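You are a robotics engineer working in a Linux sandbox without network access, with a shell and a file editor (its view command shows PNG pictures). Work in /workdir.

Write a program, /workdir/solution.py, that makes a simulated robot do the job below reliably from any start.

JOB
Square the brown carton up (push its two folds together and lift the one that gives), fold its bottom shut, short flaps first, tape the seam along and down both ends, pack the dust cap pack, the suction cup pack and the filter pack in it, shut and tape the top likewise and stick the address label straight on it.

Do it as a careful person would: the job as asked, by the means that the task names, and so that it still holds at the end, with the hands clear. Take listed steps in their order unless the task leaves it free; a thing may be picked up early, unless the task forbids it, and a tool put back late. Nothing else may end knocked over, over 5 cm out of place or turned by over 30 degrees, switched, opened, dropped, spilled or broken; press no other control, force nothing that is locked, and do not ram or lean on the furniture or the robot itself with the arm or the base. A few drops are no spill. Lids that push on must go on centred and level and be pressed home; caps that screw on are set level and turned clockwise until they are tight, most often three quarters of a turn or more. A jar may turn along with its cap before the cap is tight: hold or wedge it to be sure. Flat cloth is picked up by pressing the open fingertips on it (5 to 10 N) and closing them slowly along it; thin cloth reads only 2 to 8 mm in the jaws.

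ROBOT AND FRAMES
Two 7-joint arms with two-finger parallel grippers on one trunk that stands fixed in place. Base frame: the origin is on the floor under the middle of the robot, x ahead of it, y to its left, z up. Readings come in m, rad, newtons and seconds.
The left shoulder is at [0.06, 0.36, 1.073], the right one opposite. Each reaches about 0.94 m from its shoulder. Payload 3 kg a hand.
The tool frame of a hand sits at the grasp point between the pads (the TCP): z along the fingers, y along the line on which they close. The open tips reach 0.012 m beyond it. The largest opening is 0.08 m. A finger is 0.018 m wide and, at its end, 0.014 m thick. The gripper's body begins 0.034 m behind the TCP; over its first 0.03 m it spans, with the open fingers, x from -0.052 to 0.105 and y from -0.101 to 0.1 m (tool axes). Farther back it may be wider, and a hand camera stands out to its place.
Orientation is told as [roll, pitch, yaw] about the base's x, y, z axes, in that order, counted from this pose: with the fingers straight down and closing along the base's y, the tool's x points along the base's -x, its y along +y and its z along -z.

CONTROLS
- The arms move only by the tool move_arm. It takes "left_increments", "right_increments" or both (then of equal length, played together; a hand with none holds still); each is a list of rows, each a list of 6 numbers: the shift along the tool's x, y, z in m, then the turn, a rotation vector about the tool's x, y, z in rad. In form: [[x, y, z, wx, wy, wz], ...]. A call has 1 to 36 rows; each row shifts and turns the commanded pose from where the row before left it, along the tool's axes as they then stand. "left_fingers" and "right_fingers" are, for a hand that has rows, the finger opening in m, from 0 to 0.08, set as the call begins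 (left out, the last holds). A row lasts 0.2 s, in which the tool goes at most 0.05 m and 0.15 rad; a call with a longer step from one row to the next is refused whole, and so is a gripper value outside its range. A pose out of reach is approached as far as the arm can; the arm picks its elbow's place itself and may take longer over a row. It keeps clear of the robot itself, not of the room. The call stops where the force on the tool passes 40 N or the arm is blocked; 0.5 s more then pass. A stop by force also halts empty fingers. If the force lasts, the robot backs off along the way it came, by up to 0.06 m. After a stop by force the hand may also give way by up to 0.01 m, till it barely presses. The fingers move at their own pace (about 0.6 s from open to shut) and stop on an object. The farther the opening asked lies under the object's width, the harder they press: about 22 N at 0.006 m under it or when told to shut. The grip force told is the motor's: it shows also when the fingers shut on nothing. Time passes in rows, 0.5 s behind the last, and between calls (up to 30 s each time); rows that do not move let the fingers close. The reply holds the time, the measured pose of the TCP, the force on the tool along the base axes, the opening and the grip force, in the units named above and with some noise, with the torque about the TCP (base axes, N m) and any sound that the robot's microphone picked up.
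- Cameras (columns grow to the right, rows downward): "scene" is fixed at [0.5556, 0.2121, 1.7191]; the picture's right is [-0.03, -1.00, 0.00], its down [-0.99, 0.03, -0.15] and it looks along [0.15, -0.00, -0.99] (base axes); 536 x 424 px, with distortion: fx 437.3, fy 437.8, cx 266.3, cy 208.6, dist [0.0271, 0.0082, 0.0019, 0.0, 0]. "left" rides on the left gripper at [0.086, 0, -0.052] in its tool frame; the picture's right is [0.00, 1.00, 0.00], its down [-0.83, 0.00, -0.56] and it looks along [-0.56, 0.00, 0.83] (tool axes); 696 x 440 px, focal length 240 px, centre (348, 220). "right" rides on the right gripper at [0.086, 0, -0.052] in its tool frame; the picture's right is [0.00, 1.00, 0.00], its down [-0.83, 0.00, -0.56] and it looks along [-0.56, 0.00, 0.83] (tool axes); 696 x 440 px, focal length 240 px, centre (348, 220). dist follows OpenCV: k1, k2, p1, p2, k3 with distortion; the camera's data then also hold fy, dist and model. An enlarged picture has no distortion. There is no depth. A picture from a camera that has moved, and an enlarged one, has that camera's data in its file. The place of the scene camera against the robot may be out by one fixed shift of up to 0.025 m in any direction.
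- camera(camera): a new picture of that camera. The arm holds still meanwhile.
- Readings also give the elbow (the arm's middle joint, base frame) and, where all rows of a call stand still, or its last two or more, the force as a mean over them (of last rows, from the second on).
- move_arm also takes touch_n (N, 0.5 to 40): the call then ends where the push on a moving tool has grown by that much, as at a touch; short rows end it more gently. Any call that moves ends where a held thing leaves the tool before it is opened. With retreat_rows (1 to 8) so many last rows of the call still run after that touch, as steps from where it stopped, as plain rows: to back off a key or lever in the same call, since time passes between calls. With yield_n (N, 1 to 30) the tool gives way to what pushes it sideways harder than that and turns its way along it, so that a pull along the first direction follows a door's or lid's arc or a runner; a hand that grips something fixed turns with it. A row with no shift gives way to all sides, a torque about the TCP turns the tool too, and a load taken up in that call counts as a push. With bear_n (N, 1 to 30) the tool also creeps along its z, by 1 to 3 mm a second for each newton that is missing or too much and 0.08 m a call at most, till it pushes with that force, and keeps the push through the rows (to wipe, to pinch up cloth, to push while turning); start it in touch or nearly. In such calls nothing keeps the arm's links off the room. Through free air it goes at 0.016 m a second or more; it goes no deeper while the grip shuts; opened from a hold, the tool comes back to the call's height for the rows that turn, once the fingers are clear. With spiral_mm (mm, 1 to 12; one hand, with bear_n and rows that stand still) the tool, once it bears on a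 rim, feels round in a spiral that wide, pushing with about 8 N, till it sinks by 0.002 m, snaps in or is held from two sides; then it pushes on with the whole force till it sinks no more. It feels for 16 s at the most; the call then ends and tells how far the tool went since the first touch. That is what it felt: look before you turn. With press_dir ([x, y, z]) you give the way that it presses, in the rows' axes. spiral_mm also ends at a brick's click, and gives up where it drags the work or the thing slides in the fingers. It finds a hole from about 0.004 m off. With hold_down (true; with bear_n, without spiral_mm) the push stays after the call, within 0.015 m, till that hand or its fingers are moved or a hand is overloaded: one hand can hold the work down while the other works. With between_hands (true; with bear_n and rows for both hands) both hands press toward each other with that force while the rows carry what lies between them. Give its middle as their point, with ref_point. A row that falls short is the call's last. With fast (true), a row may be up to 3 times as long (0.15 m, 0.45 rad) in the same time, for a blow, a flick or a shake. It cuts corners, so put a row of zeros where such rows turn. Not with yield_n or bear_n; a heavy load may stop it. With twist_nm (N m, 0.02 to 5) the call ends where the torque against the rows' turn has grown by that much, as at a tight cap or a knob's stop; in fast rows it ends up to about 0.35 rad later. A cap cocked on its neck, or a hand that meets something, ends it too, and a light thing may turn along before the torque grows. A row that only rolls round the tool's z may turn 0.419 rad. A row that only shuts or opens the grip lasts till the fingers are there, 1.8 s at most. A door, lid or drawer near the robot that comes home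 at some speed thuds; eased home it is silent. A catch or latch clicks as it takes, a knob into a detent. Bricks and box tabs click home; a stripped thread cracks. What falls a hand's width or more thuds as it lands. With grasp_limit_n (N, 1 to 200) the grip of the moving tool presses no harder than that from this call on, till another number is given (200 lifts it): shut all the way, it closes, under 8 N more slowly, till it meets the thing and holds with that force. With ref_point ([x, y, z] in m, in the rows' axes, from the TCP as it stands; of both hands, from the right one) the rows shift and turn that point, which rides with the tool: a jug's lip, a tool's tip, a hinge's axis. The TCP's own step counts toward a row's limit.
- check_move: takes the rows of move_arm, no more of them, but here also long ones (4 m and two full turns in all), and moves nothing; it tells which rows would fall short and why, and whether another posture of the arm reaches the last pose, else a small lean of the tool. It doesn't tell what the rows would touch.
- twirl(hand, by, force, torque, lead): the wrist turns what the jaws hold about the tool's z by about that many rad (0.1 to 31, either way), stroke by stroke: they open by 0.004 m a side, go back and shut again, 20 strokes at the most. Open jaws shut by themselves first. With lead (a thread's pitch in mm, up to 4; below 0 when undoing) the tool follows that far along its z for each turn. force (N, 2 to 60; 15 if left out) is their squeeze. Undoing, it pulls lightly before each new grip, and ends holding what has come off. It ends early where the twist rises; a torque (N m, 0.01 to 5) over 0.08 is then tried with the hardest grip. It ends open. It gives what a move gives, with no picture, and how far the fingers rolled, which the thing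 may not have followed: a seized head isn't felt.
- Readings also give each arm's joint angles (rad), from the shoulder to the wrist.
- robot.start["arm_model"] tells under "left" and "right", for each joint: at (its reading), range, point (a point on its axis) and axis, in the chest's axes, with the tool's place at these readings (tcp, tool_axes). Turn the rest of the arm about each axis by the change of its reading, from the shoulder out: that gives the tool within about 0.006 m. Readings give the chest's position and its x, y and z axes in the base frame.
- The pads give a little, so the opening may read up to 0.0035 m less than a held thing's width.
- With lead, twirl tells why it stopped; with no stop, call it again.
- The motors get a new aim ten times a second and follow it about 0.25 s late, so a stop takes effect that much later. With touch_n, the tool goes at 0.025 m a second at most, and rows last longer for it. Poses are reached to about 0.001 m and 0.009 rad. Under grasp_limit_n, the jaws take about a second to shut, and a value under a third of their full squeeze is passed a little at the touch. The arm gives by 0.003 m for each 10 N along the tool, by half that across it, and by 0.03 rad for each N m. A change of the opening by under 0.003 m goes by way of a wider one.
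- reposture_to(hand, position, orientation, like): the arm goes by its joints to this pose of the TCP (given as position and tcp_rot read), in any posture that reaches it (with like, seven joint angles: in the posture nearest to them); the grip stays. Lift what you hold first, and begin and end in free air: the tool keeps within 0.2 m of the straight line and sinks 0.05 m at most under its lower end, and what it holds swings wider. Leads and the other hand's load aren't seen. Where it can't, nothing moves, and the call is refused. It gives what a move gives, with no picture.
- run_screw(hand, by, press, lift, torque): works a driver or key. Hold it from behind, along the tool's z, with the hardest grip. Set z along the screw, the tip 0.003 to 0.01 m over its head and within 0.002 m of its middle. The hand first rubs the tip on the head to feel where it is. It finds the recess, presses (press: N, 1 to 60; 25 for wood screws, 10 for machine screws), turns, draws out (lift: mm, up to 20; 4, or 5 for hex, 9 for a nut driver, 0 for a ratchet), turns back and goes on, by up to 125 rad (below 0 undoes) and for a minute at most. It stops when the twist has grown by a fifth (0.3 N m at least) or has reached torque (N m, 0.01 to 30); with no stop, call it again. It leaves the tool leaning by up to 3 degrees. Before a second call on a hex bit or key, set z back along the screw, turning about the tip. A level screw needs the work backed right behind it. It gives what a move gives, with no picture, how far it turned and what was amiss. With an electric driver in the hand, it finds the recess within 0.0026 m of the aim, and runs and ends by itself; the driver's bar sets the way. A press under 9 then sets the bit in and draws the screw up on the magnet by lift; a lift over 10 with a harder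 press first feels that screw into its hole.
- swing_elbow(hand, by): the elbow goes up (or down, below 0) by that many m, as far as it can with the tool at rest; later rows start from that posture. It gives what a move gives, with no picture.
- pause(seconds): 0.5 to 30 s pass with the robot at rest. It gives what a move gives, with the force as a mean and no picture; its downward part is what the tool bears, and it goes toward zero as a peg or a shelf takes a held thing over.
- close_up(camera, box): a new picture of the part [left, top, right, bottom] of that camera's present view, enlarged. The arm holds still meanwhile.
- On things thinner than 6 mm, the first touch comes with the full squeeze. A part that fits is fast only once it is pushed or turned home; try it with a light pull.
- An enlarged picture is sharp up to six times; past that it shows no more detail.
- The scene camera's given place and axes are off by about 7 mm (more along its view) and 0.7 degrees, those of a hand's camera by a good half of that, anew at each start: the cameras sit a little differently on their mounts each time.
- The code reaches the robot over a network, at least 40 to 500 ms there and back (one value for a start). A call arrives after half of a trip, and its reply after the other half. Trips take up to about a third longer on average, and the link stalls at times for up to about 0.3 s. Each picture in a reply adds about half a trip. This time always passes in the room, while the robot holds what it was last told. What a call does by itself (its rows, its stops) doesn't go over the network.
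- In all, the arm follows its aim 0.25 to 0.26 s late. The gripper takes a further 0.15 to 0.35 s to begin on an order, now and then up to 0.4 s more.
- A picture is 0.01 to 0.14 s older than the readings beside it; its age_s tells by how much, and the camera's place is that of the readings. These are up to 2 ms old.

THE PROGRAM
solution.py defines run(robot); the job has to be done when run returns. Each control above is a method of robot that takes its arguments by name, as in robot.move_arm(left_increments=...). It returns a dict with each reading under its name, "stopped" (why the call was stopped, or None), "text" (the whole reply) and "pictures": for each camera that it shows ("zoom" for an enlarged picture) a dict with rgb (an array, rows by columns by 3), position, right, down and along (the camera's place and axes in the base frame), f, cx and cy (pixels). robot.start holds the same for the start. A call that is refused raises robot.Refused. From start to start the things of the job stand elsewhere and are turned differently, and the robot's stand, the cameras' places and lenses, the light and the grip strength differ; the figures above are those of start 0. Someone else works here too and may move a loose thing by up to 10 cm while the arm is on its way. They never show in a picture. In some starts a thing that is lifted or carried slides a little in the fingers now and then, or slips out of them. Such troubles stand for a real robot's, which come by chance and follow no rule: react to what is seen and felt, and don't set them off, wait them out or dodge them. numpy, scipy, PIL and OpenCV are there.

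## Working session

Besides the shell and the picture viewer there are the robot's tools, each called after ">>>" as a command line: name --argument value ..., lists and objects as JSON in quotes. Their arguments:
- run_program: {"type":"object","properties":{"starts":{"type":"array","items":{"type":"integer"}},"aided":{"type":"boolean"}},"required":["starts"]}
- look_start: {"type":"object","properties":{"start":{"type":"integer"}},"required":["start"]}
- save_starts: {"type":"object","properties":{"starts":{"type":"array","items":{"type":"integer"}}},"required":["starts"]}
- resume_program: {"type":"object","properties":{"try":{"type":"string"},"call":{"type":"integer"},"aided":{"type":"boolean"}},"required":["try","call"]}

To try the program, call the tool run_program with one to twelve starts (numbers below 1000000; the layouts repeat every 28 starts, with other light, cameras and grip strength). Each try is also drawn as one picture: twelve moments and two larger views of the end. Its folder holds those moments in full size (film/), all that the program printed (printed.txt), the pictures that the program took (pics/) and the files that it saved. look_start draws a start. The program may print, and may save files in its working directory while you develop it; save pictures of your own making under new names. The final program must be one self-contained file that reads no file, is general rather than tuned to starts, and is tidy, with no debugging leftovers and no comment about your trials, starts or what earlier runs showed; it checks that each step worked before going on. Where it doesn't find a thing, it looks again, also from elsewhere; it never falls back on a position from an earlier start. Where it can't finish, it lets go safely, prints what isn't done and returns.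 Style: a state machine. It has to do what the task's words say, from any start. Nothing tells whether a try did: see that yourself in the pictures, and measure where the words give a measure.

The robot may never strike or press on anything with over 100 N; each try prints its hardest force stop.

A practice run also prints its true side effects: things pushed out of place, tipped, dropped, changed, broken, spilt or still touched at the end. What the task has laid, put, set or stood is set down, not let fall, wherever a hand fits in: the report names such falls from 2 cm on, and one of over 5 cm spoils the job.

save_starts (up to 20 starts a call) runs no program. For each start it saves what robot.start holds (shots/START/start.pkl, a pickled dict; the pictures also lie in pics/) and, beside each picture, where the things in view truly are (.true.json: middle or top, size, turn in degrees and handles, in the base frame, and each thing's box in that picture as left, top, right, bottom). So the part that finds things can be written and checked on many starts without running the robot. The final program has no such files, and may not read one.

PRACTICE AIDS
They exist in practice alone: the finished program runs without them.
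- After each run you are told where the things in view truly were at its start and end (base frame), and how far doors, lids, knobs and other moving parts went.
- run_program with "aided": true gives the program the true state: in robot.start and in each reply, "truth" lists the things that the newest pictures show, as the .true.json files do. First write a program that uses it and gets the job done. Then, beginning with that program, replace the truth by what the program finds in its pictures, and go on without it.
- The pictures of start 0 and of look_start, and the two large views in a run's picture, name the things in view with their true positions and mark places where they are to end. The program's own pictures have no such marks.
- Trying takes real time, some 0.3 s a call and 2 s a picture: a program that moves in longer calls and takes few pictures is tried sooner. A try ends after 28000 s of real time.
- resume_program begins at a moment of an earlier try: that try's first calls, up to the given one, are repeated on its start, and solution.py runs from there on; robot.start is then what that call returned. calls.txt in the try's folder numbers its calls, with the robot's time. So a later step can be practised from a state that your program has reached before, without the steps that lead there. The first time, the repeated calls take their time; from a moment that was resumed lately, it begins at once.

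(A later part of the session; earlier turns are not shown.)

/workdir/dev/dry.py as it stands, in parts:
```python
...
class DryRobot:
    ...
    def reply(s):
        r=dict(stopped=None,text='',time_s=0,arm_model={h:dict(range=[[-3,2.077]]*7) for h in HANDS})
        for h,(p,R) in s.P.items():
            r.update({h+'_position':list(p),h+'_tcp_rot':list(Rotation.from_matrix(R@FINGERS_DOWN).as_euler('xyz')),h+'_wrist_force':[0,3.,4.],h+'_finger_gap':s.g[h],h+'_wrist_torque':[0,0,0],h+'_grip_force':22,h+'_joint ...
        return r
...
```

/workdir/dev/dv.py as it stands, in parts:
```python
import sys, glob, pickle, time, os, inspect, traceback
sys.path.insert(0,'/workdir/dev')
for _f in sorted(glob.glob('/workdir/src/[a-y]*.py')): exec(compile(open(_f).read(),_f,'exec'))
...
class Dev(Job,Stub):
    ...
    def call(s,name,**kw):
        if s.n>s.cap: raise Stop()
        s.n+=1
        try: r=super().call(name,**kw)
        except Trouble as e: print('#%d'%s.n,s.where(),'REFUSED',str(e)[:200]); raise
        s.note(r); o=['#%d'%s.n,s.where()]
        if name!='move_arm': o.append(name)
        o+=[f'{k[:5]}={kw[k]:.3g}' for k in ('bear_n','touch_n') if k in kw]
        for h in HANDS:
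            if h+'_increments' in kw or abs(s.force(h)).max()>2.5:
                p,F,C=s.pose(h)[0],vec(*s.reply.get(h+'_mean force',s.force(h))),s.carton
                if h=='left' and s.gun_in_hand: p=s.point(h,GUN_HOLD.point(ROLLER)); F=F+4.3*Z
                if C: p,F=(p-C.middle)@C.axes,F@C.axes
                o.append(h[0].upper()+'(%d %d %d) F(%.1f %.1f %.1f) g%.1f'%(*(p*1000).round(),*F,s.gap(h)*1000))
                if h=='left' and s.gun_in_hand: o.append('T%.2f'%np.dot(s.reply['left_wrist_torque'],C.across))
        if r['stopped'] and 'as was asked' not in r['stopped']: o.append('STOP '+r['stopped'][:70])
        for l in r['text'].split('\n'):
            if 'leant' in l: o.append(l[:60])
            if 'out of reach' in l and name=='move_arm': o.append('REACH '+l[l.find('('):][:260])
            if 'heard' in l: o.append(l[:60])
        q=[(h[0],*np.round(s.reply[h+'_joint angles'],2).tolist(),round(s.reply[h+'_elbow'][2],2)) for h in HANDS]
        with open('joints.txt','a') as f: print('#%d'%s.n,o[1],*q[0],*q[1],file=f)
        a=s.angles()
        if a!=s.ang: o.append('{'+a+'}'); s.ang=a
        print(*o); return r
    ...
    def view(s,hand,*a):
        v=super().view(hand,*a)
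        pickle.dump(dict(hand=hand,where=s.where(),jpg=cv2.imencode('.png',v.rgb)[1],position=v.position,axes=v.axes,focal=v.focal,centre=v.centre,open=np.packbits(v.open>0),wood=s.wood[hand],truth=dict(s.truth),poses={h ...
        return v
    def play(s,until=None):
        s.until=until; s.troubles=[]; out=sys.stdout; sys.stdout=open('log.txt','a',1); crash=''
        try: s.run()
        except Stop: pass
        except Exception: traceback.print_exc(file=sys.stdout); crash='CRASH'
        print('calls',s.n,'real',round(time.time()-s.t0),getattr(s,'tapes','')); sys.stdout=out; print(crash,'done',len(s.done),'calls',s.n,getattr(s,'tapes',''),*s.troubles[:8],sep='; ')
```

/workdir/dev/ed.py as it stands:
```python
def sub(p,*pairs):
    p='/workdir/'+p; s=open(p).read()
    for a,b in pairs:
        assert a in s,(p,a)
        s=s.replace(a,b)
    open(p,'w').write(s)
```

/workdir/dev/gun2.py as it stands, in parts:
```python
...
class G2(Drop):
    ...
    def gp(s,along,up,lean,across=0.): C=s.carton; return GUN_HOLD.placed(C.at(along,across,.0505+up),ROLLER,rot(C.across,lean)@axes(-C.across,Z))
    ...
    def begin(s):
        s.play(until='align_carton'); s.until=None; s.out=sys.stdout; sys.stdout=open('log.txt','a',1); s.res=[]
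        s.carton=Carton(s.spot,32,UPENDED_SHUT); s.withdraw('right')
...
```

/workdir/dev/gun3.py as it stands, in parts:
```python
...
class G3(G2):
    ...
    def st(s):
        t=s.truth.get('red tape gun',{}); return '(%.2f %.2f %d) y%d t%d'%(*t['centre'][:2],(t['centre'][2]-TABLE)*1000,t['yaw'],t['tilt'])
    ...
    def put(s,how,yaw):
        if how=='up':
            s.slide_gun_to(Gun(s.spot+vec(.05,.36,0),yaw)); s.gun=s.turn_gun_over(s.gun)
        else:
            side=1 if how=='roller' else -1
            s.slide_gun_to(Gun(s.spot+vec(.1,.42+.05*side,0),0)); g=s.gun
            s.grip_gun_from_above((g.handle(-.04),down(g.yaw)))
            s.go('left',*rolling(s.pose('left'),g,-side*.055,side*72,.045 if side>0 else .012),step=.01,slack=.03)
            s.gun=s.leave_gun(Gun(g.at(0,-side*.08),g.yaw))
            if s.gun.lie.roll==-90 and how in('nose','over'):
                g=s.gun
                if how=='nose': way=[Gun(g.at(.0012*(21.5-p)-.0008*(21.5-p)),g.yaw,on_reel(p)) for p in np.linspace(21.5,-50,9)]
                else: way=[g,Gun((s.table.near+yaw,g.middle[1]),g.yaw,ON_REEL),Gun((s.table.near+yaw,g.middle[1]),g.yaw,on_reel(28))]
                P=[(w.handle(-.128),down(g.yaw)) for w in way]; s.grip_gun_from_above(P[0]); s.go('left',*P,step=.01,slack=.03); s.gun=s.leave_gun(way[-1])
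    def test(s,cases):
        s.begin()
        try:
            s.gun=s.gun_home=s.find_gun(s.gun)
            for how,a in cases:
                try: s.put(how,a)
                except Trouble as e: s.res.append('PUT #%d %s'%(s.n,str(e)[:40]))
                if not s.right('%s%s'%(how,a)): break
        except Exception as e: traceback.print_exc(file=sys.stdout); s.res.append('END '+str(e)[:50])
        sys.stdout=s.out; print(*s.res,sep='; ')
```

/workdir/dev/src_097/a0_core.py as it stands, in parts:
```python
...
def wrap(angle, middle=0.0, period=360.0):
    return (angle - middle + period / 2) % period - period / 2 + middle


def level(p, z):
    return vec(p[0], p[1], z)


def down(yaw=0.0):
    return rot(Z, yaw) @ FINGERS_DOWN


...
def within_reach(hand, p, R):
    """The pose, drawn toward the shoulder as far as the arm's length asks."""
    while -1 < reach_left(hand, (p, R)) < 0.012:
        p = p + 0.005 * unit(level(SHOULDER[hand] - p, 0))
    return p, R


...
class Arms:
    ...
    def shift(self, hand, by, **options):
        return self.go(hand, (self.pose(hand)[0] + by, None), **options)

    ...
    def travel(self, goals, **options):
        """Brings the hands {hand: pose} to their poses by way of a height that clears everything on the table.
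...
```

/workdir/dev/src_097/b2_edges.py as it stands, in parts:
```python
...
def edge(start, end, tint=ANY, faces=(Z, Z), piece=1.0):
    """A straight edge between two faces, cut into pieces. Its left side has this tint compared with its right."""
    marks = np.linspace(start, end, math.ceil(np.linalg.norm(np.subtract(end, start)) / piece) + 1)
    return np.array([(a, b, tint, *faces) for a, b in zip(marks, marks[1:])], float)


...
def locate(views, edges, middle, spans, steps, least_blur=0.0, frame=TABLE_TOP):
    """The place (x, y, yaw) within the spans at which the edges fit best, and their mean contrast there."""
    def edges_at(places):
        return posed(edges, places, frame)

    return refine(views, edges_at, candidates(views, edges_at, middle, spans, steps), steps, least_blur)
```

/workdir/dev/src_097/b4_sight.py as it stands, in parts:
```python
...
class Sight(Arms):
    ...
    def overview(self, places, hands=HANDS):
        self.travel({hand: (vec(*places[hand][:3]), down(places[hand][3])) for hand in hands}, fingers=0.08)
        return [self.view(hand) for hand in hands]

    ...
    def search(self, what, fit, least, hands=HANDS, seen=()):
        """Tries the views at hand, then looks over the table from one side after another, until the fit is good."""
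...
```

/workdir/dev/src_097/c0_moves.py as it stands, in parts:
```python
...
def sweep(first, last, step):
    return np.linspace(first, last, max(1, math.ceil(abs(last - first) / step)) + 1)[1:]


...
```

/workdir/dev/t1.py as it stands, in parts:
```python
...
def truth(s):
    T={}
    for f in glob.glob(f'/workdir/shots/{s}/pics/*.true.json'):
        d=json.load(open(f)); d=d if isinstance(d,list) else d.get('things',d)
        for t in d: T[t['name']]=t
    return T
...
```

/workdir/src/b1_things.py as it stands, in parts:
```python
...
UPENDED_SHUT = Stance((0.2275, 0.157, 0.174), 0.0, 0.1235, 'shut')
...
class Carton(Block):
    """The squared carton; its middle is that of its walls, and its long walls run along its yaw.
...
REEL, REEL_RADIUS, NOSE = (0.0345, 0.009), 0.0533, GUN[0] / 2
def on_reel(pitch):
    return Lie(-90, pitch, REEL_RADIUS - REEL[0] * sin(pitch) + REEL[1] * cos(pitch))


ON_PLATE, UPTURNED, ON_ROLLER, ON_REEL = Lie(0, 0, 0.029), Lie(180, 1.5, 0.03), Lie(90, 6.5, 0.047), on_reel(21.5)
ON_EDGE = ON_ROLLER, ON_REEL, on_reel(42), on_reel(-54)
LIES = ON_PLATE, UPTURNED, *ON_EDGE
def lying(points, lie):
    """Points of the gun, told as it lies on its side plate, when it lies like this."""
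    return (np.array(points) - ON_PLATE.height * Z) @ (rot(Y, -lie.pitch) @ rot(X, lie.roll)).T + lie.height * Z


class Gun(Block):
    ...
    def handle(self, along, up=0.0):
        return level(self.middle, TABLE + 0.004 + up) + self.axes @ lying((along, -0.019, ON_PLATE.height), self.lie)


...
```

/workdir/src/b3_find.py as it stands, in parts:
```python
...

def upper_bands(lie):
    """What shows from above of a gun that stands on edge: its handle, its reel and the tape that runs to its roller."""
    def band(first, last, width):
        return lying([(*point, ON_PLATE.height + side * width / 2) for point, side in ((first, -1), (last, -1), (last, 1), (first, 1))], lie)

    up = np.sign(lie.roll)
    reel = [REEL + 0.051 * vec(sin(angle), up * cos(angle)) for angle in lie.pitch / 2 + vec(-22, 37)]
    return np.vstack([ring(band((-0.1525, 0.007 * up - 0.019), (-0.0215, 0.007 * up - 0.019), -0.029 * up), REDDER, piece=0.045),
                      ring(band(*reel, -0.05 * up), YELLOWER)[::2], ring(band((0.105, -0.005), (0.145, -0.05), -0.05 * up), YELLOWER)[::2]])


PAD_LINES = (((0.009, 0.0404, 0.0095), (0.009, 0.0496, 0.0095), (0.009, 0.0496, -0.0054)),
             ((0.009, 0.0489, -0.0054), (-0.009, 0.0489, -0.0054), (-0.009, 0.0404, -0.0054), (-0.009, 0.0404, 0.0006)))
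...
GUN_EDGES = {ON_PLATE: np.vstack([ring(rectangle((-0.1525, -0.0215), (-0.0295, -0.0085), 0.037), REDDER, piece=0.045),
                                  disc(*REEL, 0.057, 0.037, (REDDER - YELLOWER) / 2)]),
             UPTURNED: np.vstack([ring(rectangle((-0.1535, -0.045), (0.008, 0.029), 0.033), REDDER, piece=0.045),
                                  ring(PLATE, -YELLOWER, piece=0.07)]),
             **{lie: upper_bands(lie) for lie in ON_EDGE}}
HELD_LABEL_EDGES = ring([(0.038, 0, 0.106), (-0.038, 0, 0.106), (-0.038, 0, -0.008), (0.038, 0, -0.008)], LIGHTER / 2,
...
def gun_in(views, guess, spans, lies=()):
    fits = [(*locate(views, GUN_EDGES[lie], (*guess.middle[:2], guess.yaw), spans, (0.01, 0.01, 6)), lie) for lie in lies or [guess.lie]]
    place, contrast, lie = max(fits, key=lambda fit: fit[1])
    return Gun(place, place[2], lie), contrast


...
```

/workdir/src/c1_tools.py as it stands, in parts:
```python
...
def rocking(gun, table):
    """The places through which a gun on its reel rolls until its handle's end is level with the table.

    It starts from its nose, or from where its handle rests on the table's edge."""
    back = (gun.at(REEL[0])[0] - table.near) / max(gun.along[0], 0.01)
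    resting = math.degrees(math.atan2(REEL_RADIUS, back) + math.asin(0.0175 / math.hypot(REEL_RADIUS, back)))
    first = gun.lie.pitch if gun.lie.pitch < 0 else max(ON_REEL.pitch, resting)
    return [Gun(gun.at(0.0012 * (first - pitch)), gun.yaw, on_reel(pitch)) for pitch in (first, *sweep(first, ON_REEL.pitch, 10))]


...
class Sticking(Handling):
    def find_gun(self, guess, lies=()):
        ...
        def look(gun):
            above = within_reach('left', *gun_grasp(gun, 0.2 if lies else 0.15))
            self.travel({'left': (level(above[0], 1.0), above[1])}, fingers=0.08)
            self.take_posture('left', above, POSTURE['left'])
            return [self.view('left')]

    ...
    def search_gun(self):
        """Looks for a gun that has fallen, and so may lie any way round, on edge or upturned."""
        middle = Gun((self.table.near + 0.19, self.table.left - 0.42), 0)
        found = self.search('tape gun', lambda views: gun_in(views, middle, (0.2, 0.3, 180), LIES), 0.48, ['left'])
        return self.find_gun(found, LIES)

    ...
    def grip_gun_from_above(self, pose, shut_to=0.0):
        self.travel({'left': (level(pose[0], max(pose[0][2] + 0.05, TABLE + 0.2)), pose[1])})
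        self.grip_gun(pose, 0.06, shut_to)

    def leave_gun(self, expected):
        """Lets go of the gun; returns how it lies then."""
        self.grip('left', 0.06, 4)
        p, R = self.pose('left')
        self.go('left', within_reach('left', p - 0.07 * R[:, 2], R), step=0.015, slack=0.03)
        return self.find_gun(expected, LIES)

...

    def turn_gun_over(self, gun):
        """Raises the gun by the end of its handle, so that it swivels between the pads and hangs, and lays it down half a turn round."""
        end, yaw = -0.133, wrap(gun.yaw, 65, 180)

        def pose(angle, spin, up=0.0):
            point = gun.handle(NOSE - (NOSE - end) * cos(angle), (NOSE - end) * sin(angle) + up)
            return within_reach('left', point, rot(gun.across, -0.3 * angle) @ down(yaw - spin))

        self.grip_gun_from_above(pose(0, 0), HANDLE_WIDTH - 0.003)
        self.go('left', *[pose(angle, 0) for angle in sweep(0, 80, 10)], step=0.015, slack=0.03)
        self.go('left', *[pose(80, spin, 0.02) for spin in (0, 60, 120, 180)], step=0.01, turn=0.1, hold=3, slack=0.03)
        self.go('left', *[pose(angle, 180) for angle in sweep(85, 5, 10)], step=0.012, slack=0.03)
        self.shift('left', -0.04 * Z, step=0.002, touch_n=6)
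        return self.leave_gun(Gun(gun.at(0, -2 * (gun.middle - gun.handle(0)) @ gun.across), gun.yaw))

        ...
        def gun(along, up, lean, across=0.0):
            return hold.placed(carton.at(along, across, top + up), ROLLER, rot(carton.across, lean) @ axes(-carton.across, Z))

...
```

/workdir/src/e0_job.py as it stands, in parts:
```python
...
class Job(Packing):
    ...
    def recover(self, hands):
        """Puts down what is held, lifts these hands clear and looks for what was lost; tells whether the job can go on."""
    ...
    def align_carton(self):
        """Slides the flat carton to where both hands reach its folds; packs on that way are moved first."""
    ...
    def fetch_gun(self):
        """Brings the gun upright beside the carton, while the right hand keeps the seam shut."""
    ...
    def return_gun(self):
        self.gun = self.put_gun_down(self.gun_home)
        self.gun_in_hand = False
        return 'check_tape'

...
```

```bash
cd /workdir; cat > /tmp/e3.py <<'E'
import sys; sys.path.insert(0,'/workdir/dev')
from ed import sub
sub('src/b1_things.py',('on_reel(-54)','on_reel(-47)'))
s=open('/workdir/src/b3_find.py').read()
a=s.index('def upper_bands('); b=s.index('PAD_LINES')
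s=s[:a]+'''def standing_gun(lie):
    """The edges of a gun that stands on edge: its handle's axis, the rim of its plate, its reel and the tape that runs to its roller."""
    def line(first, last, height, tint, piece=1.0):
        return edge(*lying([(*first, height), (*last, height)], lie)[::-up], tint, piece=piece)

    def band(first, last, width, tint, piece=1.0):
        return [line(first, last, ON_PLATE.height - width / 2, tint, piece), line(last, first, ON_PLATE.height + width / 2, tint, piece)]

    up = round(sin(lie.roll))
    rim = ((-0.04, -0.034), (0.14, -0.052)) if up < 0 else ((-0.04, 0.021), (0.066, 0.023))
    reel = [REEL + 0.051 * vec(sin(angle), up * cos(angle)) for angle in lie.pitch / 2 + vec(-22, 37)]
    return np.vstack([*band((-0.1525, -0.019), (-0.03, -0.019), 0, REDDER, 0.032), line(*rim, -0.001, -YELLOWER, 0.1),
                      *band(*reel, 0.05, YELLOWER), *band((0.105, -0.005), (0.145, -0.05), 0.05, YELLOWER)])


class RoundHandle(namedtuple('RoundHandle', 'view')):
    """A view in which the first eight edges, which lie on the axis of the gun's handle, count where its outline shows."""

    def contrast(self, edges, blur):
        edges = edges.copy()
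        axis = edges[:, :8, :2]
        aside = np.cross(axis[:, :, 1] - axis[:, :, 0], self.view.position - axis[:, :, 0])[:, :, None]
        axis += 0.0165 * aside / np.linalg.norm(aside, axis=-1, keepdims=True)
        return self.view.contrast(edges, blur)


'''+s[b:]
s=s.replace('upper_bands(lie) for','standing_gun(lie) for')
s=s.replace('''    fits = [(*locate(views, GUN_EDGES[lie], (*guess.middle[:2], guess.yaw), spans, (0.01, 0.01, 6)), lie) for lie in lies or [guess.lie]]
''','''    fits = [(*locate([RoundHandle(view) for view in views] if lie in ON_EDGE else views, GUN_EDGES[lie],
                     (*guess.middle[:2], guess.yaw), spans, (0.01, 0.01, 6)), lie) for lie in lies or [guess.lie]]
''')
open('/workdir/src/b3_find.py','w').write(s)
s=open('/workdir/src/c1_tools.py').read()
a=s.index('        end, yaw = -0.133'); b=s.index("        self.shift('left', -0.04 * Z, step=0.002, touch_n=6)\n        return self.leave_gun")
s=s[:a]+'''        length, yaw = NOSE + 0.133, wrap(gun.yaw, 65, 180)

        def pose(angle, spin, up=0.0):
            point = gun.handle(NOSE - length * cos(angle), (length + up) * sin(angle))
            return within_reach('left', point, rot(gun.across, -0.28 * angle) @ down(yaw - spin))

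        self.grip_gun_from_above(pose(0, 0), self.shut)
        self.go('left', *[pose(angle, 0) for angle in sweep(0, 90, 10)], step=0.015, slack=0.03)
        self.go('left', *[pose(90, spin) for spin in (60, 120, 180)], turn=0.1, hold=3, slack=0.03)
        self.shift('left', -0.05 * Z, step=0.002, touch_n=2)
        up = self.pose('left')[0][2] - pose(90, 180)[0][2] + 0.002
        self.go('left', *[pose(angle, 180, up) for angle in sweep(95, 5, 5)], step=0.012, slack=0.03)
'''+s[b:]
s=s.replace('''        found = self.search('tape gun', lambda views: gun_in(views, middle, (0.2, 0.3, 180), LIES), 0.48, ['left'])
''','''        seen = self.overview(OVERVIEWS[0], ['left']) + self.overview(OVERVIEWS[2], ['left'])
        found = self.search('tape gun', lambda views: gun_in(views, middle, (0.2, 0.3, 180), LIES), 0.28, ['left'], seen)
''')
s=s.replace("0.2 if lies else 0.15))\n            self.travel({'left': (level(above[0], 1.0), above[1])}","0.225 if lies else 0.15))\n            self.travel({'left': (level(above[0], max(above[0][2], 1.0)), above[1])}")
s=s.replace("sweep(first, ON_REEL.pitch, 10)","sweep(first, ON_REEL.pitch - 4, 10)").replace("until its handle's end is level with the table","until its handle's end is just above the table")
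open('/workdir/src/c1_tools.py','w').write(s)
sub('dev/gun3.py',("        s.begin()\n","        s.begin()\n        if s.align_carton(): s.carton=Carton(s.spot,32,UPENDED_SHUT)\n"),
("            for how,a in cases:\n","            for how,a,s.shut in cases:\n"),
("            s.gun=s.leave_gun(Gun(g.at(0,-side*.08),g.yaw))\n            if s.gun.lie.roll==-90 and","            s.gun=s.leave_gun(Gun(g.at(0,-side*.08),g.yaw))\n            if s.gun.lie is ON_REEL and"),
("side*72,.045 if side>0 else .012","side*(80 if side>0 else 74),.035 if side>0 else .012"))
sub('dev/dv.py',("        if r['stopped'] and 'as was","        if 'turn_gun' in o[1]: o.append('G%.0f T%.2f'%(s.reply['left_grip_force'],np.dot(s.reply['left_wrist_torque'],s.gun.across)))\n        if r['stopped'] and 'as was"))
E
python3 /tmp/e3.py
cat > solution.py <<'E'
import sys; sys.path.insert(0,'/workdir/dev')
from gun3 import *
def run(robot): G3(robot).test([('up',65,0.),('up',-115,.019),('nose',0,0.),('roller',0,0.)])
E
```

```text
(no output)
```

>>> run_program --starts '[118,101,124,102]' --aided true

```text
start 118: the program ran to its end; ended at 730 s after 269 calls; force stops 1, the hardest at 40 N; side effects: none; picture: runs/099_start118/film.png
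truly, at the start (base frame, m): dust cap pack middle [0.804, -0.121, 0.76], turned 115.0 degrees; brown carton inside top [0.607, 0.323, 0.818], turned -89.0 degrees; suction cup pack middle [0.892, 0.176, 0.758], turned -130.0 degrees; filter pack middle [0.685, 0.005, 0.756], turned 23.0 degrees; address label middle [0.863, 0.021, 0.815], turned -84.0 degrees; brown carton left bottom flap middle [0.566, 0.358, 0.748], turned to 0.0 degrees (shut 90.0, open 0.0); brown carton front bottom flap middle [0.563, 0.322, 0.742], turned to 0.0 degrees (shut 90.0, open 0.0); brown carton left wall middle [0.649, 0.359, 0.748], turned to 2.0 degrees (shut 90.0, open 0.0); brown carton back bottom flap middle [0.565, 0.172, 0.751], turned to 0.0 degrees (shut 90.0, open 0.0); brown carton right bottom flap middle [0.57, 0.137, 0.744], turned to -0.0 degrees (shut 90.0, open 0.0); brown carton back wall middle [0.652, 0.174, 0.751], turned to 178.0 degrees (shut 90.0, open 0.0); brown carton left top flap middle [0.731, 0.36, 0.748], turned to 0.0 degrees (shut 90.0, open 0.0); brown carton front top flap middle [0.736, 0.325, 0.742], turned to 0.0 degrees (shut 90.0, open 0.0); brown carton right wall middle [0.652, 0.138, 0.744], turned to 2.0 degrees (shut 90.0, open 0.0); brown carton back top flap middle [0.738, 0.175, 0.751], turned to 0.0 degrees (shut 90.0, open 0.0)
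truly, at the end (base frame, m): brown carton middle [0.54, 0.288, 0.742], turned -43.0 degrees; dust cap pack middle [0.804, -0.121, 0.76], turned 115.0 degrees; brown carton inside top [0.512, 0.257, 0.818], turned -43.0 degrees; suction cup pack middle [0.892, 0.176, 0.758], turned -130.0 degrees; filter pack middle [0.685, 0.005, 0.756], turned 23.0 degrees; address label middle [0.863, 0.021, 0.815], turned -84.0 degrees; red tape gun middle [0.754, 0.615, 0.769], turned -13.0 degrees; brown carton left top flap middle [0.57, 0.372, 0.748], turned to 0.4 degrees (shut 90.0, open 0.0); brown carton front top flap middle [0.599, 0.351, 0.742], turned to -0.0 degrees (shut 90.0, open 0.0); brown carton left wall middle [0.514, 0.311, 0.748], turned to 2.0 degrees (shut 90.0, open 0.0); brown carton back top flap middle [0.709, 0.25, 0.751], turned to 0.0 degrees (shut 90.0, open 0.0)
truly, parts that move: brown carton left bottom flap turns from 90 (shut) to 0 (open) degrees: 0 at the start, 0 to 0 on the way, 0 at the end; brown carton front bottom flap turns from 90 (shut) to 0 (open) degrees: 0 at the start, 0 to 0.1 on the way, 0.1 at the end; brown carton left wall turns from 90 (shut) to 0 (open) degrees: 2 at the start, 2 to 2 on the way, 2 at the end; brown carton back bottom flap turns from 90 (shut) to 0 (open) degrees: 0 at the start, 0 to 0 on the way, 0 at the end; brown carton right bottom flap turns from 90 (shut) to 0 (open) degrees: -0 at the start, -0 to -0 on the way, -0 at the end; brown carton back wall turns from 90 (shut) to 0 (open) degrees: 178 at the start, 178 to 178 on the way, 178 at the end; brown carton left top flap turns from 90 (shut) to 0 (open) degrees: 0 at the start, 0 to 0.4 on the way, 0.4 at the end; brown carton front top flap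 turns from 90 (shut) to 0 (open) degrees: 0 at the start, 0 to 0 on the way, -0 at the end
; done; 0; calls; 13; 
PUT #46 stopped in row 8 (left hand): the held t; up65 #46-66 (0.67 0.55 29) y64 t0>(0.76 0.62 29) y-13 t0; up-115 #105-168 (0.64 0.56 27) y-115 t176>(0.76 0.62 29) y-13 t0; nose0 #201-234 (0.65 0.66 47) y0 t90>(0.75 0.62 29) y-13 t0; PUT #249 stopped in row 16 (left hand): the force; roller0 #249-269 (0.71 0.62 29) y30 t0>(0.75 0.61 29) y-13 t0

start 101: the program ran to its end; ended at 823 s after 294 calls; force stops 0; side effects: none; picture: runs/099_start101/film.png
truly, at the start (base frame, m): dust cap pack middle [0.608, -0.052, 0.76], turned -105.0 degrees; brown carton inside top [0.584, 0.424, 0.818], turned -84.0 degrees; suction cup pack middle [0.682, 0.111, 0.758], turned 93.0 degrees; filter pack middle [0.699, -0.192, 0.756], turned 141.0 degrees; address label middle [0.851, -0.009, 0.815], turned -65.0 degrees; brown carton left bottom flap middle [0.54, 0.454, 0.748], turned to 0.0 degrees (shut 90.0, open 0.0); brown carton front bottom flap middle [0.54, 0.419, 0.742], turned to 0.0 degrees (shut 90.0, open 0.0); brown carton back bottom flap middle [0.557, 0.27, 0.751], turned to 0.0 degrees (shut 90.0, open 0.0); label feeder middle [0.875, 0.002, 0.777], turned -65.0 degrees; brown carton left wall middle [0.622, 0.463, 0.748], turned to 2.0 degrees (shut 90.0, open 0.0); brown carton right bottom flap middle [0.565, 0.236, 0.744], turned to -0.0 degrees (shut 90.0, open 0.0); brown carton right wall middle [0.647, 0.244, 0.744], turned to 2.0 degrees (shut 90.0, open 0.0); brown carton back wall middle [0.643, 0.28, 0.751], turned to 178.0 degrees (shut 90.0, open 0.0); brown carton right top flap middle [0.728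, 0.254, 0.744], turned to -0.0 degrees (shut 90.0, open 0.0); brown carton left top flap middle [0.704, 0.473, 0.748], turned to 0.0 degrees (shut 90.0, open 0.0); brown carton front top flap middle [0.712, 0.438, 0.742], turned to 0.0 degrees (shut 90.0, open 0.0)
truly, at the end (base frame, m): dust cap pack middle [0.608, -0.052, 0.76], turned -105.0 degrees; brown carton inside top [0.49, 0.275, 0.818], turned -47.0 degrees; suction cup pack middle [0.579, -0.161, 0.758], turned -180.0 degrees; filter pack middle [0.699, -0.192, 0.756], turned 141.0 degrees; address label middle [0.851, -0.009, 0.815], turned -65.0 degrees; red tape gun middle [0.711, 0.646, 0.769], turned 4.0 degrees; brown carton left top flap middle [0.557, 0.386, 0.748], turned to 0.4 degrees (shut 90.0, open 0.0); brown carton front top flap middle [0.584, 0.363, 0.742], turned to -0.0 degrees (shut 90.0, open 0.0); brown carton left wall middle [0.497, 0.329, 0.748], turned to 2.0 degrees (shut 90.0, open 0.0); brown carton back top flap middle [0.687, 0.254, 0.751], turned to 0.0 degrees (shut 90.0, open 0.0)
truly, parts that move: brown carton left bottom flap turns from 90 (shut) to 0 (open) degrees: 0 at the start, 0 to 0 on the way, 0 at the end; brown carton front bottom flap turns from 90 (shut) to 0 (open) degrees: 0 at the start, 0 to 0 on the way, 0 at the end; brown carton back bottom flap turns from 90 (shut) to 0 (open) degrees: 0 at the start, 0 to 0 on the way, 0 at the end; brown carton left wall turns from 90 (shut) to 0 (open) degrees: 2 at the start, 2 to 2 on the way, 2 at the end; brown carton right bottom flap turns from 90 (shut) to 0 (open) degrees: -0 at the start, -0 to -0 on the way, -0 at the end; brown carton right wall turns from 90 (shut) to 0 (open) degrees: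 2 at the start, 2 to 2 on the way, 2 at the end; brown carton back wall turns from 90 (shut) to 0 (open) degrees: 178 at the start, 178 to 178 on the way, 178 at the end; brown carton right top flap turns from 90 (shut) to 0 (open) degrees: -0 at the start, -0 to -0 on the way, -0 at the end
; done; 0; calls; 13; 
up65 #57-106 (0.71 0.54 29) y64 t180>(0.72 0.64 29) y-1 t0; up-115 #145-208 (0.64 0.56 27) y-115 t176>(0.72 0.64 29) y-1 t0; PUT #235 the fingers have missed the handle; nose0 #235-269 (0.61 0.64 42) y4 t90>(0.72 0.64 29) y-1 t0; PUT #284 stopped in row 12 (left hand): the held ; roller0 #284-294 (0.71 0.65 29) y4 t0>(0.71 0.65 29) y4 t0

start 124: the program ran to its end; ended at 878 s after 309 calls; force stops 0; side effects: none; picture: runs/099_start124/film.png
truly, at the start (base frame, m): dust cap pack middle [0.766, -0.114, 0.76], turned -112.0 degrees; brown carton inside top [0.678, 0.38, 0.818], turned -90.0 degrees; suction cup pack middle [0.747, 0.069, 0.758], turned 101.0 degrees; filter pack middle [0.646, -0.03, 0.756], turned 41.0 degrees; address label middle [0.855, -0.005, 0.815], turned -90.0 degrees; brown carton front bottom flap middle [0.634, 0.38, 0.742], turned to 0.0 degrees (shut 90.0, open 0.0); brown carton left bottom flap middle [0.638, 0.415, 0.748], turned to 0.0 degrees (shut 90.0, open 0.0); brown carton right bottom flap middle [0.638, 0.195, 0.744], turned to -0.0 degrees (shut 90.0, open 0.0); brown carton back bottom flap middle [0.634, 0.23, 0.751], turned to 0.0 degrees (shut 90.0, open 0.0); brown carton right wall middle [0.72, 0.195, 0.744], turned to 2.0 degrees (shut 90.0, open 0.0); label feeder middle [0.881, -0.005, 0.777], turned -90.0 degrees; brown carton back wall middle [0.72, 0.23, 0.751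], turned to 178.0 degrees (shut 90.0, open 0.0); brown carton left wall middle [0.72, 0.415, 0.748], turned to 2.0 degrees (shut 90.0, open 0.0); brown carton back top flap middle [0.806, 0.23, 0.751], turned to 0.0 degrees (shut 90.0, open 0.0); brown carton left top flap middle [0.802, 0.415, 0.748], turned to 0.0 degrees (shut 90.0, open 0.0); brown carton front top flap middle [0.806, 0.38, 0.742], turned to 0.0 degrees (shut 90.0, open 0.0)
truly, at the end (base frame, m): brown carton middle [0.678, 0.287, 0.742], turned -77.0 degrees; dust cap pack middle [0.766, -0.114, 0.76], turned -112.0 degrees; brown carton inside top [0.637, 0.277, 0.818], turned -77.0 degrees; suction cup pack middle [0.585, -0.135, 0.758], turned 180.0 degrees; filter pack middle [0.646, -0.03, 0.756], turned 41.0 degrees; address label middle [0.855, -0.005, 0.815], turned -90.0 degrees; red tape gun middle [0.735, 0.621, 0.769], turned -9.0 degrees; brown carton left top flap middle [0.75, 0.34, 0.748], turned to 0.3 degrees (shut 90.0, open 0.0); brown carton left wall middle [0.67, 0.321, 0.748], turned to 2.0 degrees (shut 90.0, open 0.0); brown carton front top flap middle [0.762, 0.307, 0.742], turned to 0.0 degrees (shut 90.0, open 0.0); brown carton left bottom flap middle [0.59, 0.302, 0.748], turned to 0.3 degrees (shut 90.0, open 0.0); brown carton front bottom flap middle [0.594, 0.267, 0.742], turned to 0.0 degrees (shut 90.0, open 0.0)
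truly, parts that move: brown carton front bottom flap turns from 90 (shut) to 0 (open) degrees: 0 at the start, 0 to 0 on the way, 0 at the end; brown carton left bottom flap turns from 90 (shut) to 0 (open) degrees: 0 at the start, 0 to 0.4 on the way, 0.3 at the end; brown carton right bottom flap turns from 90 (shut) to 0 (open) degrees: -0 at the start, -0 to -0 on the way, -0 at the end; brown carton back bottom flap turns from 90 (shut) to 0 (open) degrees: 0 at the start, 0 to 0 on the way, 0 at the end; brown carton right wall turns from 90 (shut) to 0 (open) degrees: 2 at the start, 2 to 2 on the way, 2 at the end; brown carton back wall turns from 90 (shut) to 0 (open) degrees: 178 at the start, 178 to 178 on the way, 178 at the end; brown carton left wall turns from 90 (shut) to 0 (open) degrees: 2 at the start, 2 to 2 on the way, 2 at the end; brown carton back top flap turns from 90 (shut) to 0 (open) degrees: 0 at the start, 0 to 0 on the way, 0 at the end
; done; 0; calls; 13; 
up65 #57-110 (0.71 0.53 29) y65 t180>(0.73 0.62 29) y-10 t0; up-115 #149-212 (0.64 0.56 27) y-114 t176>(0.73 0.62 29) y-10 t0; nose0 #240-274 (0.75 0.66 86) y11 t90>(0.73 0.62 29) y-10 t0; PUT #289 stopped in row 10 (left hand): the held ; roller0 #289-309 (0.73 0.66 29) y0 t0>(0.73 0.62 29) y-9 t0

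start 102: the program ran to its end; ended at 860 s after 290 calls; force stops 2, the hardest at 47 N; side effects: none; picture: runs/099_start102/film.png
truly, at the start (base frame, m): dust cap pack middle [0.575, 0.001, 0.76], turned 89.0 degrees; brown carton inside top [0.678, 0.38, 0.818], turned -90.0 degrees; suction cup pack middle [0.767, 0.038, 0.758], turned 76.0 degrees; filter pack middle [0.789, -0.132, 0.756], turned -27.0 degrees; address label middle [0.855, -0.005, 0.815], turned -90.0 degrees; brown carton left bottom flap middle [0.638, 0.415, 0.748], turned to 0.0 degrees (shut 90.0, open 0.0); brown carton front bottom flap middle [0.634, 0.38, 0.742], turned to 0.0 degrees (shut 90.0, open 0.0); brown carton left wall middle [0.72, 0.415, 0.748], turned to 2.0 degrees (shut 90.0, open 0.0); brown carton back bottom flap middle [0.634, 0.23, 0.751], turned to 0.0 degrees (shut 90.0, open 0.0); brown carton right bottom flap middle [0.638, 0.195, 0.744], turned to -0.0 degrees (shut 90.0, open 0.0); brown carton back wall middle [0.72, 0.23, 0.751], turned to 178.0 degrees (shut 90.0, open 0.0); brown carton left top flap middle [0.803, 0.415, 0.748], turned to 0.0 degrees (shut 90.0, open 0.0); brown carton front top flap middle [0.806, 0.38, 0.742], turned to 0.0 degrees (shut 90.0, open 0.0); red tape gun middle [0.734, 0.621, 0.769], turned -10.0 degrees; brown carton right wall middle [0.72, 0.194, 0.744], turned to 2.0 degrees (shut 90.0, open 0.0); brown carton back top flap middle [0.806, 0.23, 0.751], turned to 0.0 degrees (shut 90.0, open 0.0)
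truly, at the end (base frame, m): brown carton middle [0.506, 0.307, 0.742], turned -47.0 degrees; dust cap pack middle [0.577, -0.008, 0.76], turned 91.0 degrees; brown carton inside top [0.475, 0.278, 0.818], turned -47.0 degrees; suction cup pack middle [0.767, 0.038, 0.758], turned 76.0 degrees; filter pack middle [0.789, -0.132, 0.756], turned -27.0 degrees; address label middle [0.855, -0.005, 0.815], turned -90.0 degrees; red tape gun middle [0.734, 0.62, 0.769], turned -10.0 degrees; brown carton left top flap middle [0.542, 0.389, 0.748], turned to 0.4 degrees (shut 90.0, open 0.0); brown carton front top flap middle [0.569, 0.366, 0.742], turned to -0.0 degrees (shut 90.0, open 0.0); brown carton left wall middle [0.482, 0.333, 0.748], turned to 2.0 degrees (shut 90.0, open 0.0); brown carton back top flap middle [0.671, 0.257, 0.751], turned to 0.0 degrees (shut 90.0, open 0.0)
truly, parts that move: brown carton left bottom flap turns from 90 (shut) to 0 (open) degrees: 0 at the start, 0 to 0 on the way, 0 at the end; brown carton front bottom flap turns from 90 (shut) to 0 (open) degrees: 0 at the start, 0 to 0.1 on the way, 0.1 at the end; brown carton left wall turns from 90 (shut) to 0 (open) degrees: 2 at the start, 2 to 2 on the way, 2 at the end; brown carton back bottom flap turns from 90 (shut) to 0 (open) degrees: 0 at the start, 0 to 0 on the way, 0 at the end; brown carton right bottom flap turns from 90 (shut) to 0 (open) degrees: -0 at the start, -0 to -0 on the way, -0 at the end; brown carton back wall turns from 90 (shut) to 0 (open) degrees: 178 at the start, 178 to 178 on the way, 178 at the end; brown carton left top flap turns from 90 (shut) to 0 (open) degrees: 0 at the start, 0 to 0.4 on the way, 0.4 at the end; brown carton front top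 flap turns from 90 (shut) to 0 (open) degrees: 0 at the start, 0 to 0 on the way, -0 at the end
; done; 0; calls; 13; 
PUT #49 stopped in row 29 (left hand): the force; up65 #49-98 (0.62 0.50 86) y162 t90>(0.73 0.62 29) y-11 t0; up-115 #137-196 (0.64 0.56 27) y-115 t176>(0.74 0.62 29) y-11 t0; nose0 #224-255 (0.74 0.66 86) y15 t90>(0.73 0.62 29) y-10 t0; PUT #270 stopped in row 16 (left hand): the force; roller0 #270-290 (0.70 0.62 29) y34 t0>(0.73 0.62 29) y-10 t0
```

```bash
cd /workdir; for s in 101 102 118 124; do echo $s; grep "turn_gun_over L\|turn_gun_over touch" runs/099_start$s/log.txt | sed 's/slide_gun_to>//; s/right_fallen_gun>//; s/turn_gun_over //' | cut -c1-110 | awk '{printf "%s | ", $0} /touch=6|STOP/{print ""}' | sed 's/L([0-9-]* [0-9-]* /(/g; s/touch=//g'; done; grep -h TROUBLE runs/099*/log.txt
```

```text
101
#47 (195) F(0.3 0.4 -4.2) g21.8 G28 T0.33 | #48 (196) F(0.1 -0.1 -4.2) g21.8 G28 T0.25 | #49 2 (154) F(0.1 -1.0 -2.1) g21.8 G28 T0.11 | #50 (-37) F(-0.0 0.4 0.1) g21.8 G27 T-0.21 | #51 (-68) F(-0.9 -0.1 -1.2) g21.9 G27 T-0.29 | #52 6 (-100) F(-0.7 0.1 1.5) g21.8 G28 T-0.28 | 
#86 (200) F(-0.1 -0.5 -3.1) g22.1 G28 T0.41 | #87 (201) F(0.2 -0.0 -4.2) g21.9 G28 T0.12 | #88 2 (161) F(-0.6 -0.3 -3.4) g21.9 G28 T0.06 | #89 (-26) F(0.5 0.5 -1.8) g22.3 G28 T-0.32 | #90 (-69) F(0.2 1.1 0.3) g22.3 G28 T-0.36 | #91 6 (-96) F(-1.3 0.9 -1.0) g22.0 G28 T-0.33 | 
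#135 (197) F(-0.3 0.2 -4.9) g22.3 G17 T0.20 | #136 (196) F(-0.0 -0.2 -4.2) g22.3 G17 T0.24 | #137 2 (173) F(-0.4 0.0 -2.9) g22.3 G17 T0.18 | #138 (-11) F(-0.2 0.1 -0.1) g22.3 G16 T-0.25 | #139 (-67) F(0.4 0.9 -0.6) g22.3 G17 T-0.25 | #140 6 (-106) F(0.9 0.3 1.6) g22.3 G17 T-0.21 | 
#174 (201) F(-0.1 -0.2 -4.0) g22.0 G17 T0.16 | #175 (202) F(-0.2 0.2 -3.7) g22.0 G17 T0.18 | #176 2 (171) F(0.4 -0.0 -3.4) g22.0 G16 T0.11 | #177 (-14) F(0.6 0.7 -0.8) g22.0 G17 T-0.19 | #178 (-69) F(-0.4 -0.3 0.2) g22.0 G16 T-0.16 | #179 6 (-105) F(0.6 -0.4 -0.5) g22.0 G17 T0.16 | 
102
#46 (196) F(-0.5 -0.5 -4.3) g21.8 G43 T0.44 | #47 (196) F(-0.0 -0.3 -4.0) g21.8 G43 T0.01 | #48 2 (160) F(-0.3 0.2 -2.5) g21.8 G42 T0.01 | #49 (77) F(-2.0 2.1 4.8) g34.5 G43 T-0.02 STOP stopped in row 29 (left hand): the force on the tool p | 
#127 (196) F(-0.2 0.1 -3.2) g22.1 G12 T0.16 | #128 (197) F(0.0 0.1 -3.9) g22.1 G12 T0.12 | #129 2 (182) F(0.3 0.9 -3.0) g22.1 G12 T0.14 | #130 (14) F(0.8 0.1 -1.6) g22.1 G16 T-0.15 | #131 (-66) F(0.3 0.4 -1.2) g22.1 G15 T-0.07 | #132 6 (-105) F(1.3 0.2 0.7) g22.1 G16 T-0.12 | 
#162 (200) F(0.3 0.1 -4.3) g22.0 G13 T0.10 | #163 (202) F(0.3 0.4 -4.2) g22.0 G13 T0.13 | #164 2 (186) F(-0.2 -0.5 -3.4) g22.0 G12 T0.08 | #165 (36) F(-0.8 1.2 -0.5) g22.5 G18 T-0.06 | #166 (-67) F(-0.7 -0.6 0.7) g21.9 G17 T-0.51 | #167 6 (-107) F(-0.0 0.5 -0.5) g21.9 G17 T-0.10 | 
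118
#46 (-13) F(-1.0 -0.2 -0.1) g0.2 G30 T-0.02 STOP stopped in row 8 (left hand): the held thing left th | 
#95 (192) F(-0.6 -0.1 -3.8) g21.9 G24 T0.29 | #96 (197) F(0.1 0.1 -4.1) g21.9 G24 T0.24 | #97 2 (165) F(-0.2 -0.3 -3.2) g21.9 G23 T0.22 | #98 (-23) F(0.8 0.4 -0.1) g22.2 G23 T-0.27 | #99 (-67) F(0.2 0.6 -1.4) g22.2 G23 T-0.22 | #100 6 (-106) F(0.6 0.9 2.3) g22.2 G23 T-0.32 | 
#134 (202) F(-0.7 0.6 -3.2) g22.1 G25 T0.31 | #135 (202) F(-0.1 0.1 -4.3) g22.1 G24 T0.28 | #136 2 (159) F(0.4 -0.1 -4.2) g22.1 G24 T0.20 | #137 (-27) F(-0.2 -0.3 -0.4) g22.1 G25 T-0.25 | #138 (-70) F(-0.1 -0.7 -0.3) g21.8 G25 T-0.26 | #139 6 (-106) F(0.7 -0.6 -0.4) g21.8 G25 T-0.07 | 
124
#47 (196) F(-0.1 0.2 -4.3) g21.9 G39 T0.45 | #48 (195) F(-0.1 0.3 -4.0) g21.9 G39 T0.03 | #49 2 (161) F(-0.1 0.3 -2.3) g21.9 G39 T0.04 | #50 (-36) F(-0.3 -0.5 0.4) g21.9 G39 T-0.38 | #51 (-70) F(0.4 0.2 -0.1) g21.9 G39 T-0.36 | #52 6 (-100) F(0.1 0.0 1.2) g21.9 G39 T-0.00 | 
#86 (201) F(-0.6 -0.1 -2.9) g22.0 G39 T0.44 | #87 (202) F(-0.0 -0.0 -4.4) g22.0 G39 T0.09 | #88 2 (164) F(-0.5 0.8 -3.3) g22.0 G39 T0.07 | #89 (-15) F(-0.9 -0.3 0.3) g22.0 G39 T-0.39 | #90 (-69) F(1.0 0.2 -0.1) g22.0 G39 T-0.33 | #91 6 (-100) F(-1.5 -0.3 -1.8) g22.0 G39 T-0.02 | 
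#139 (193) F(0.2 0.5 -4.9) g21.9 G18 T0.20 | #140 (197) F(0.4 -0.1 -4.2) g21.9 G18 T0.14 | #141 2 (173) F(0.2 0.9 -2.7) g21.9 G19 T0.13 | #142 (-11) F(0.6 -0.0 -0.7) g21.9 G20 T-0.13 | #143 (-67) F(-0.4 0.3 -1.4) g21.9 G20 T-0.19 | #144 6 (-106) F(1.1 0.8 0.5) g21.9 G21 T-0.14 | 
#178 (201) F(-0.6 -0.7 -4.4) g21.7 G20 T0.14 | #179 (201) F(0.1 -0.1 -4.0) g21.9 G20 T0.14 | #180 2 (178) F(-0.6 0.3 -3.6) g21.9 G20 T0.08 | #181 (11) F(0.1 0.6 -0.9) g21.6 G20 T-0.08 | #182 (-68) F(-0.7 0.6 -1.2) g21.8 G20 T-0.16 | #183 6 (-109) F(-0.1 0.1 -0.7) g22.0 G20 T-0.10 | 
```

```bash
cd /workdir; cat > /tmp/e4.py <<'E'
import sys; sys.path.insert(0,'/workdir/dev')
from ed import sub
sub('src/c1_tools.py',('self.shut)','HANDLE_WIDTH - 0.0035)'),("-0.05 * Z, step=0.002, touch_n=2)","-0.05 * Z, step=0.002, touch_n=3)"),
("so that it swivels between the pads and hangs, and lays it down half a turn round.\"\"\"","and lays it down again half a turn round.\n\n        The grip is light, so that the gun swivels between the pads until it hangs.\"\"\""))
E
python3 /tmp/e4.py
cat > dev/gun4.py <<'E'
from gun3 import *
class G4(G3):
    def test(s,cycles):
        s.first=None; s.play(until='tape'); s.until=None; out=sys.stdout; sys.stdout=open('log.txt','a',1); res=[]
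        rng=np.random.default_rng(int(s.spot[0]*1e6))
        try:
            for c in cycles:
                d=(c,round(rng.uniform(0.0,.9) if c[0]=='p' else rng.uniform(.5,1),2)); n0=s.n
                try:
                    if c[0]=='r' and s.gun_in_hand: s.return_gun()
                    s.drop=d
                    if not s.gun_in_hand: s.fetch_gun()
                    s.go('left',s.gp(.27,.08,0,.22),slack=.03); s.return_gun()
                except Trouble as e:
                    if s.drop: res.append('EARLY #%d %s'%(s.n,str(e)[:50]))
                    s.drop=None; s.first=None; n0=s.n; s.truth['red tape gun']['tilt']=-1
                    ok=s.recover(['left']); res.append('%s%s #%d-%d %s>%s%s'%(d[0][0],d[1],n0,s.n,s.first,'' if ok and not s.gun_fell else 'BAD',s.st()))
                    if s.truth['red tape gun']['tilt'] not in range(0,10) or not ok: break
        except Exception as e: traceback.print_exc(file=sys.stdout); res.append('END '+str(e)[:50])
        sys.stdout=out; print(*res,sep='; ')
E
cat > solution.py <<'E'
import sys; sys.path.insert(0,'/workdir/dev')
from gun4 import *
def run(robot): G4(robot).test(['put_gun_down','raise_gun','put_gun_down','put_gun_down','raise_gun','put_gun_down'])
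E
```

```text
(no output)
```

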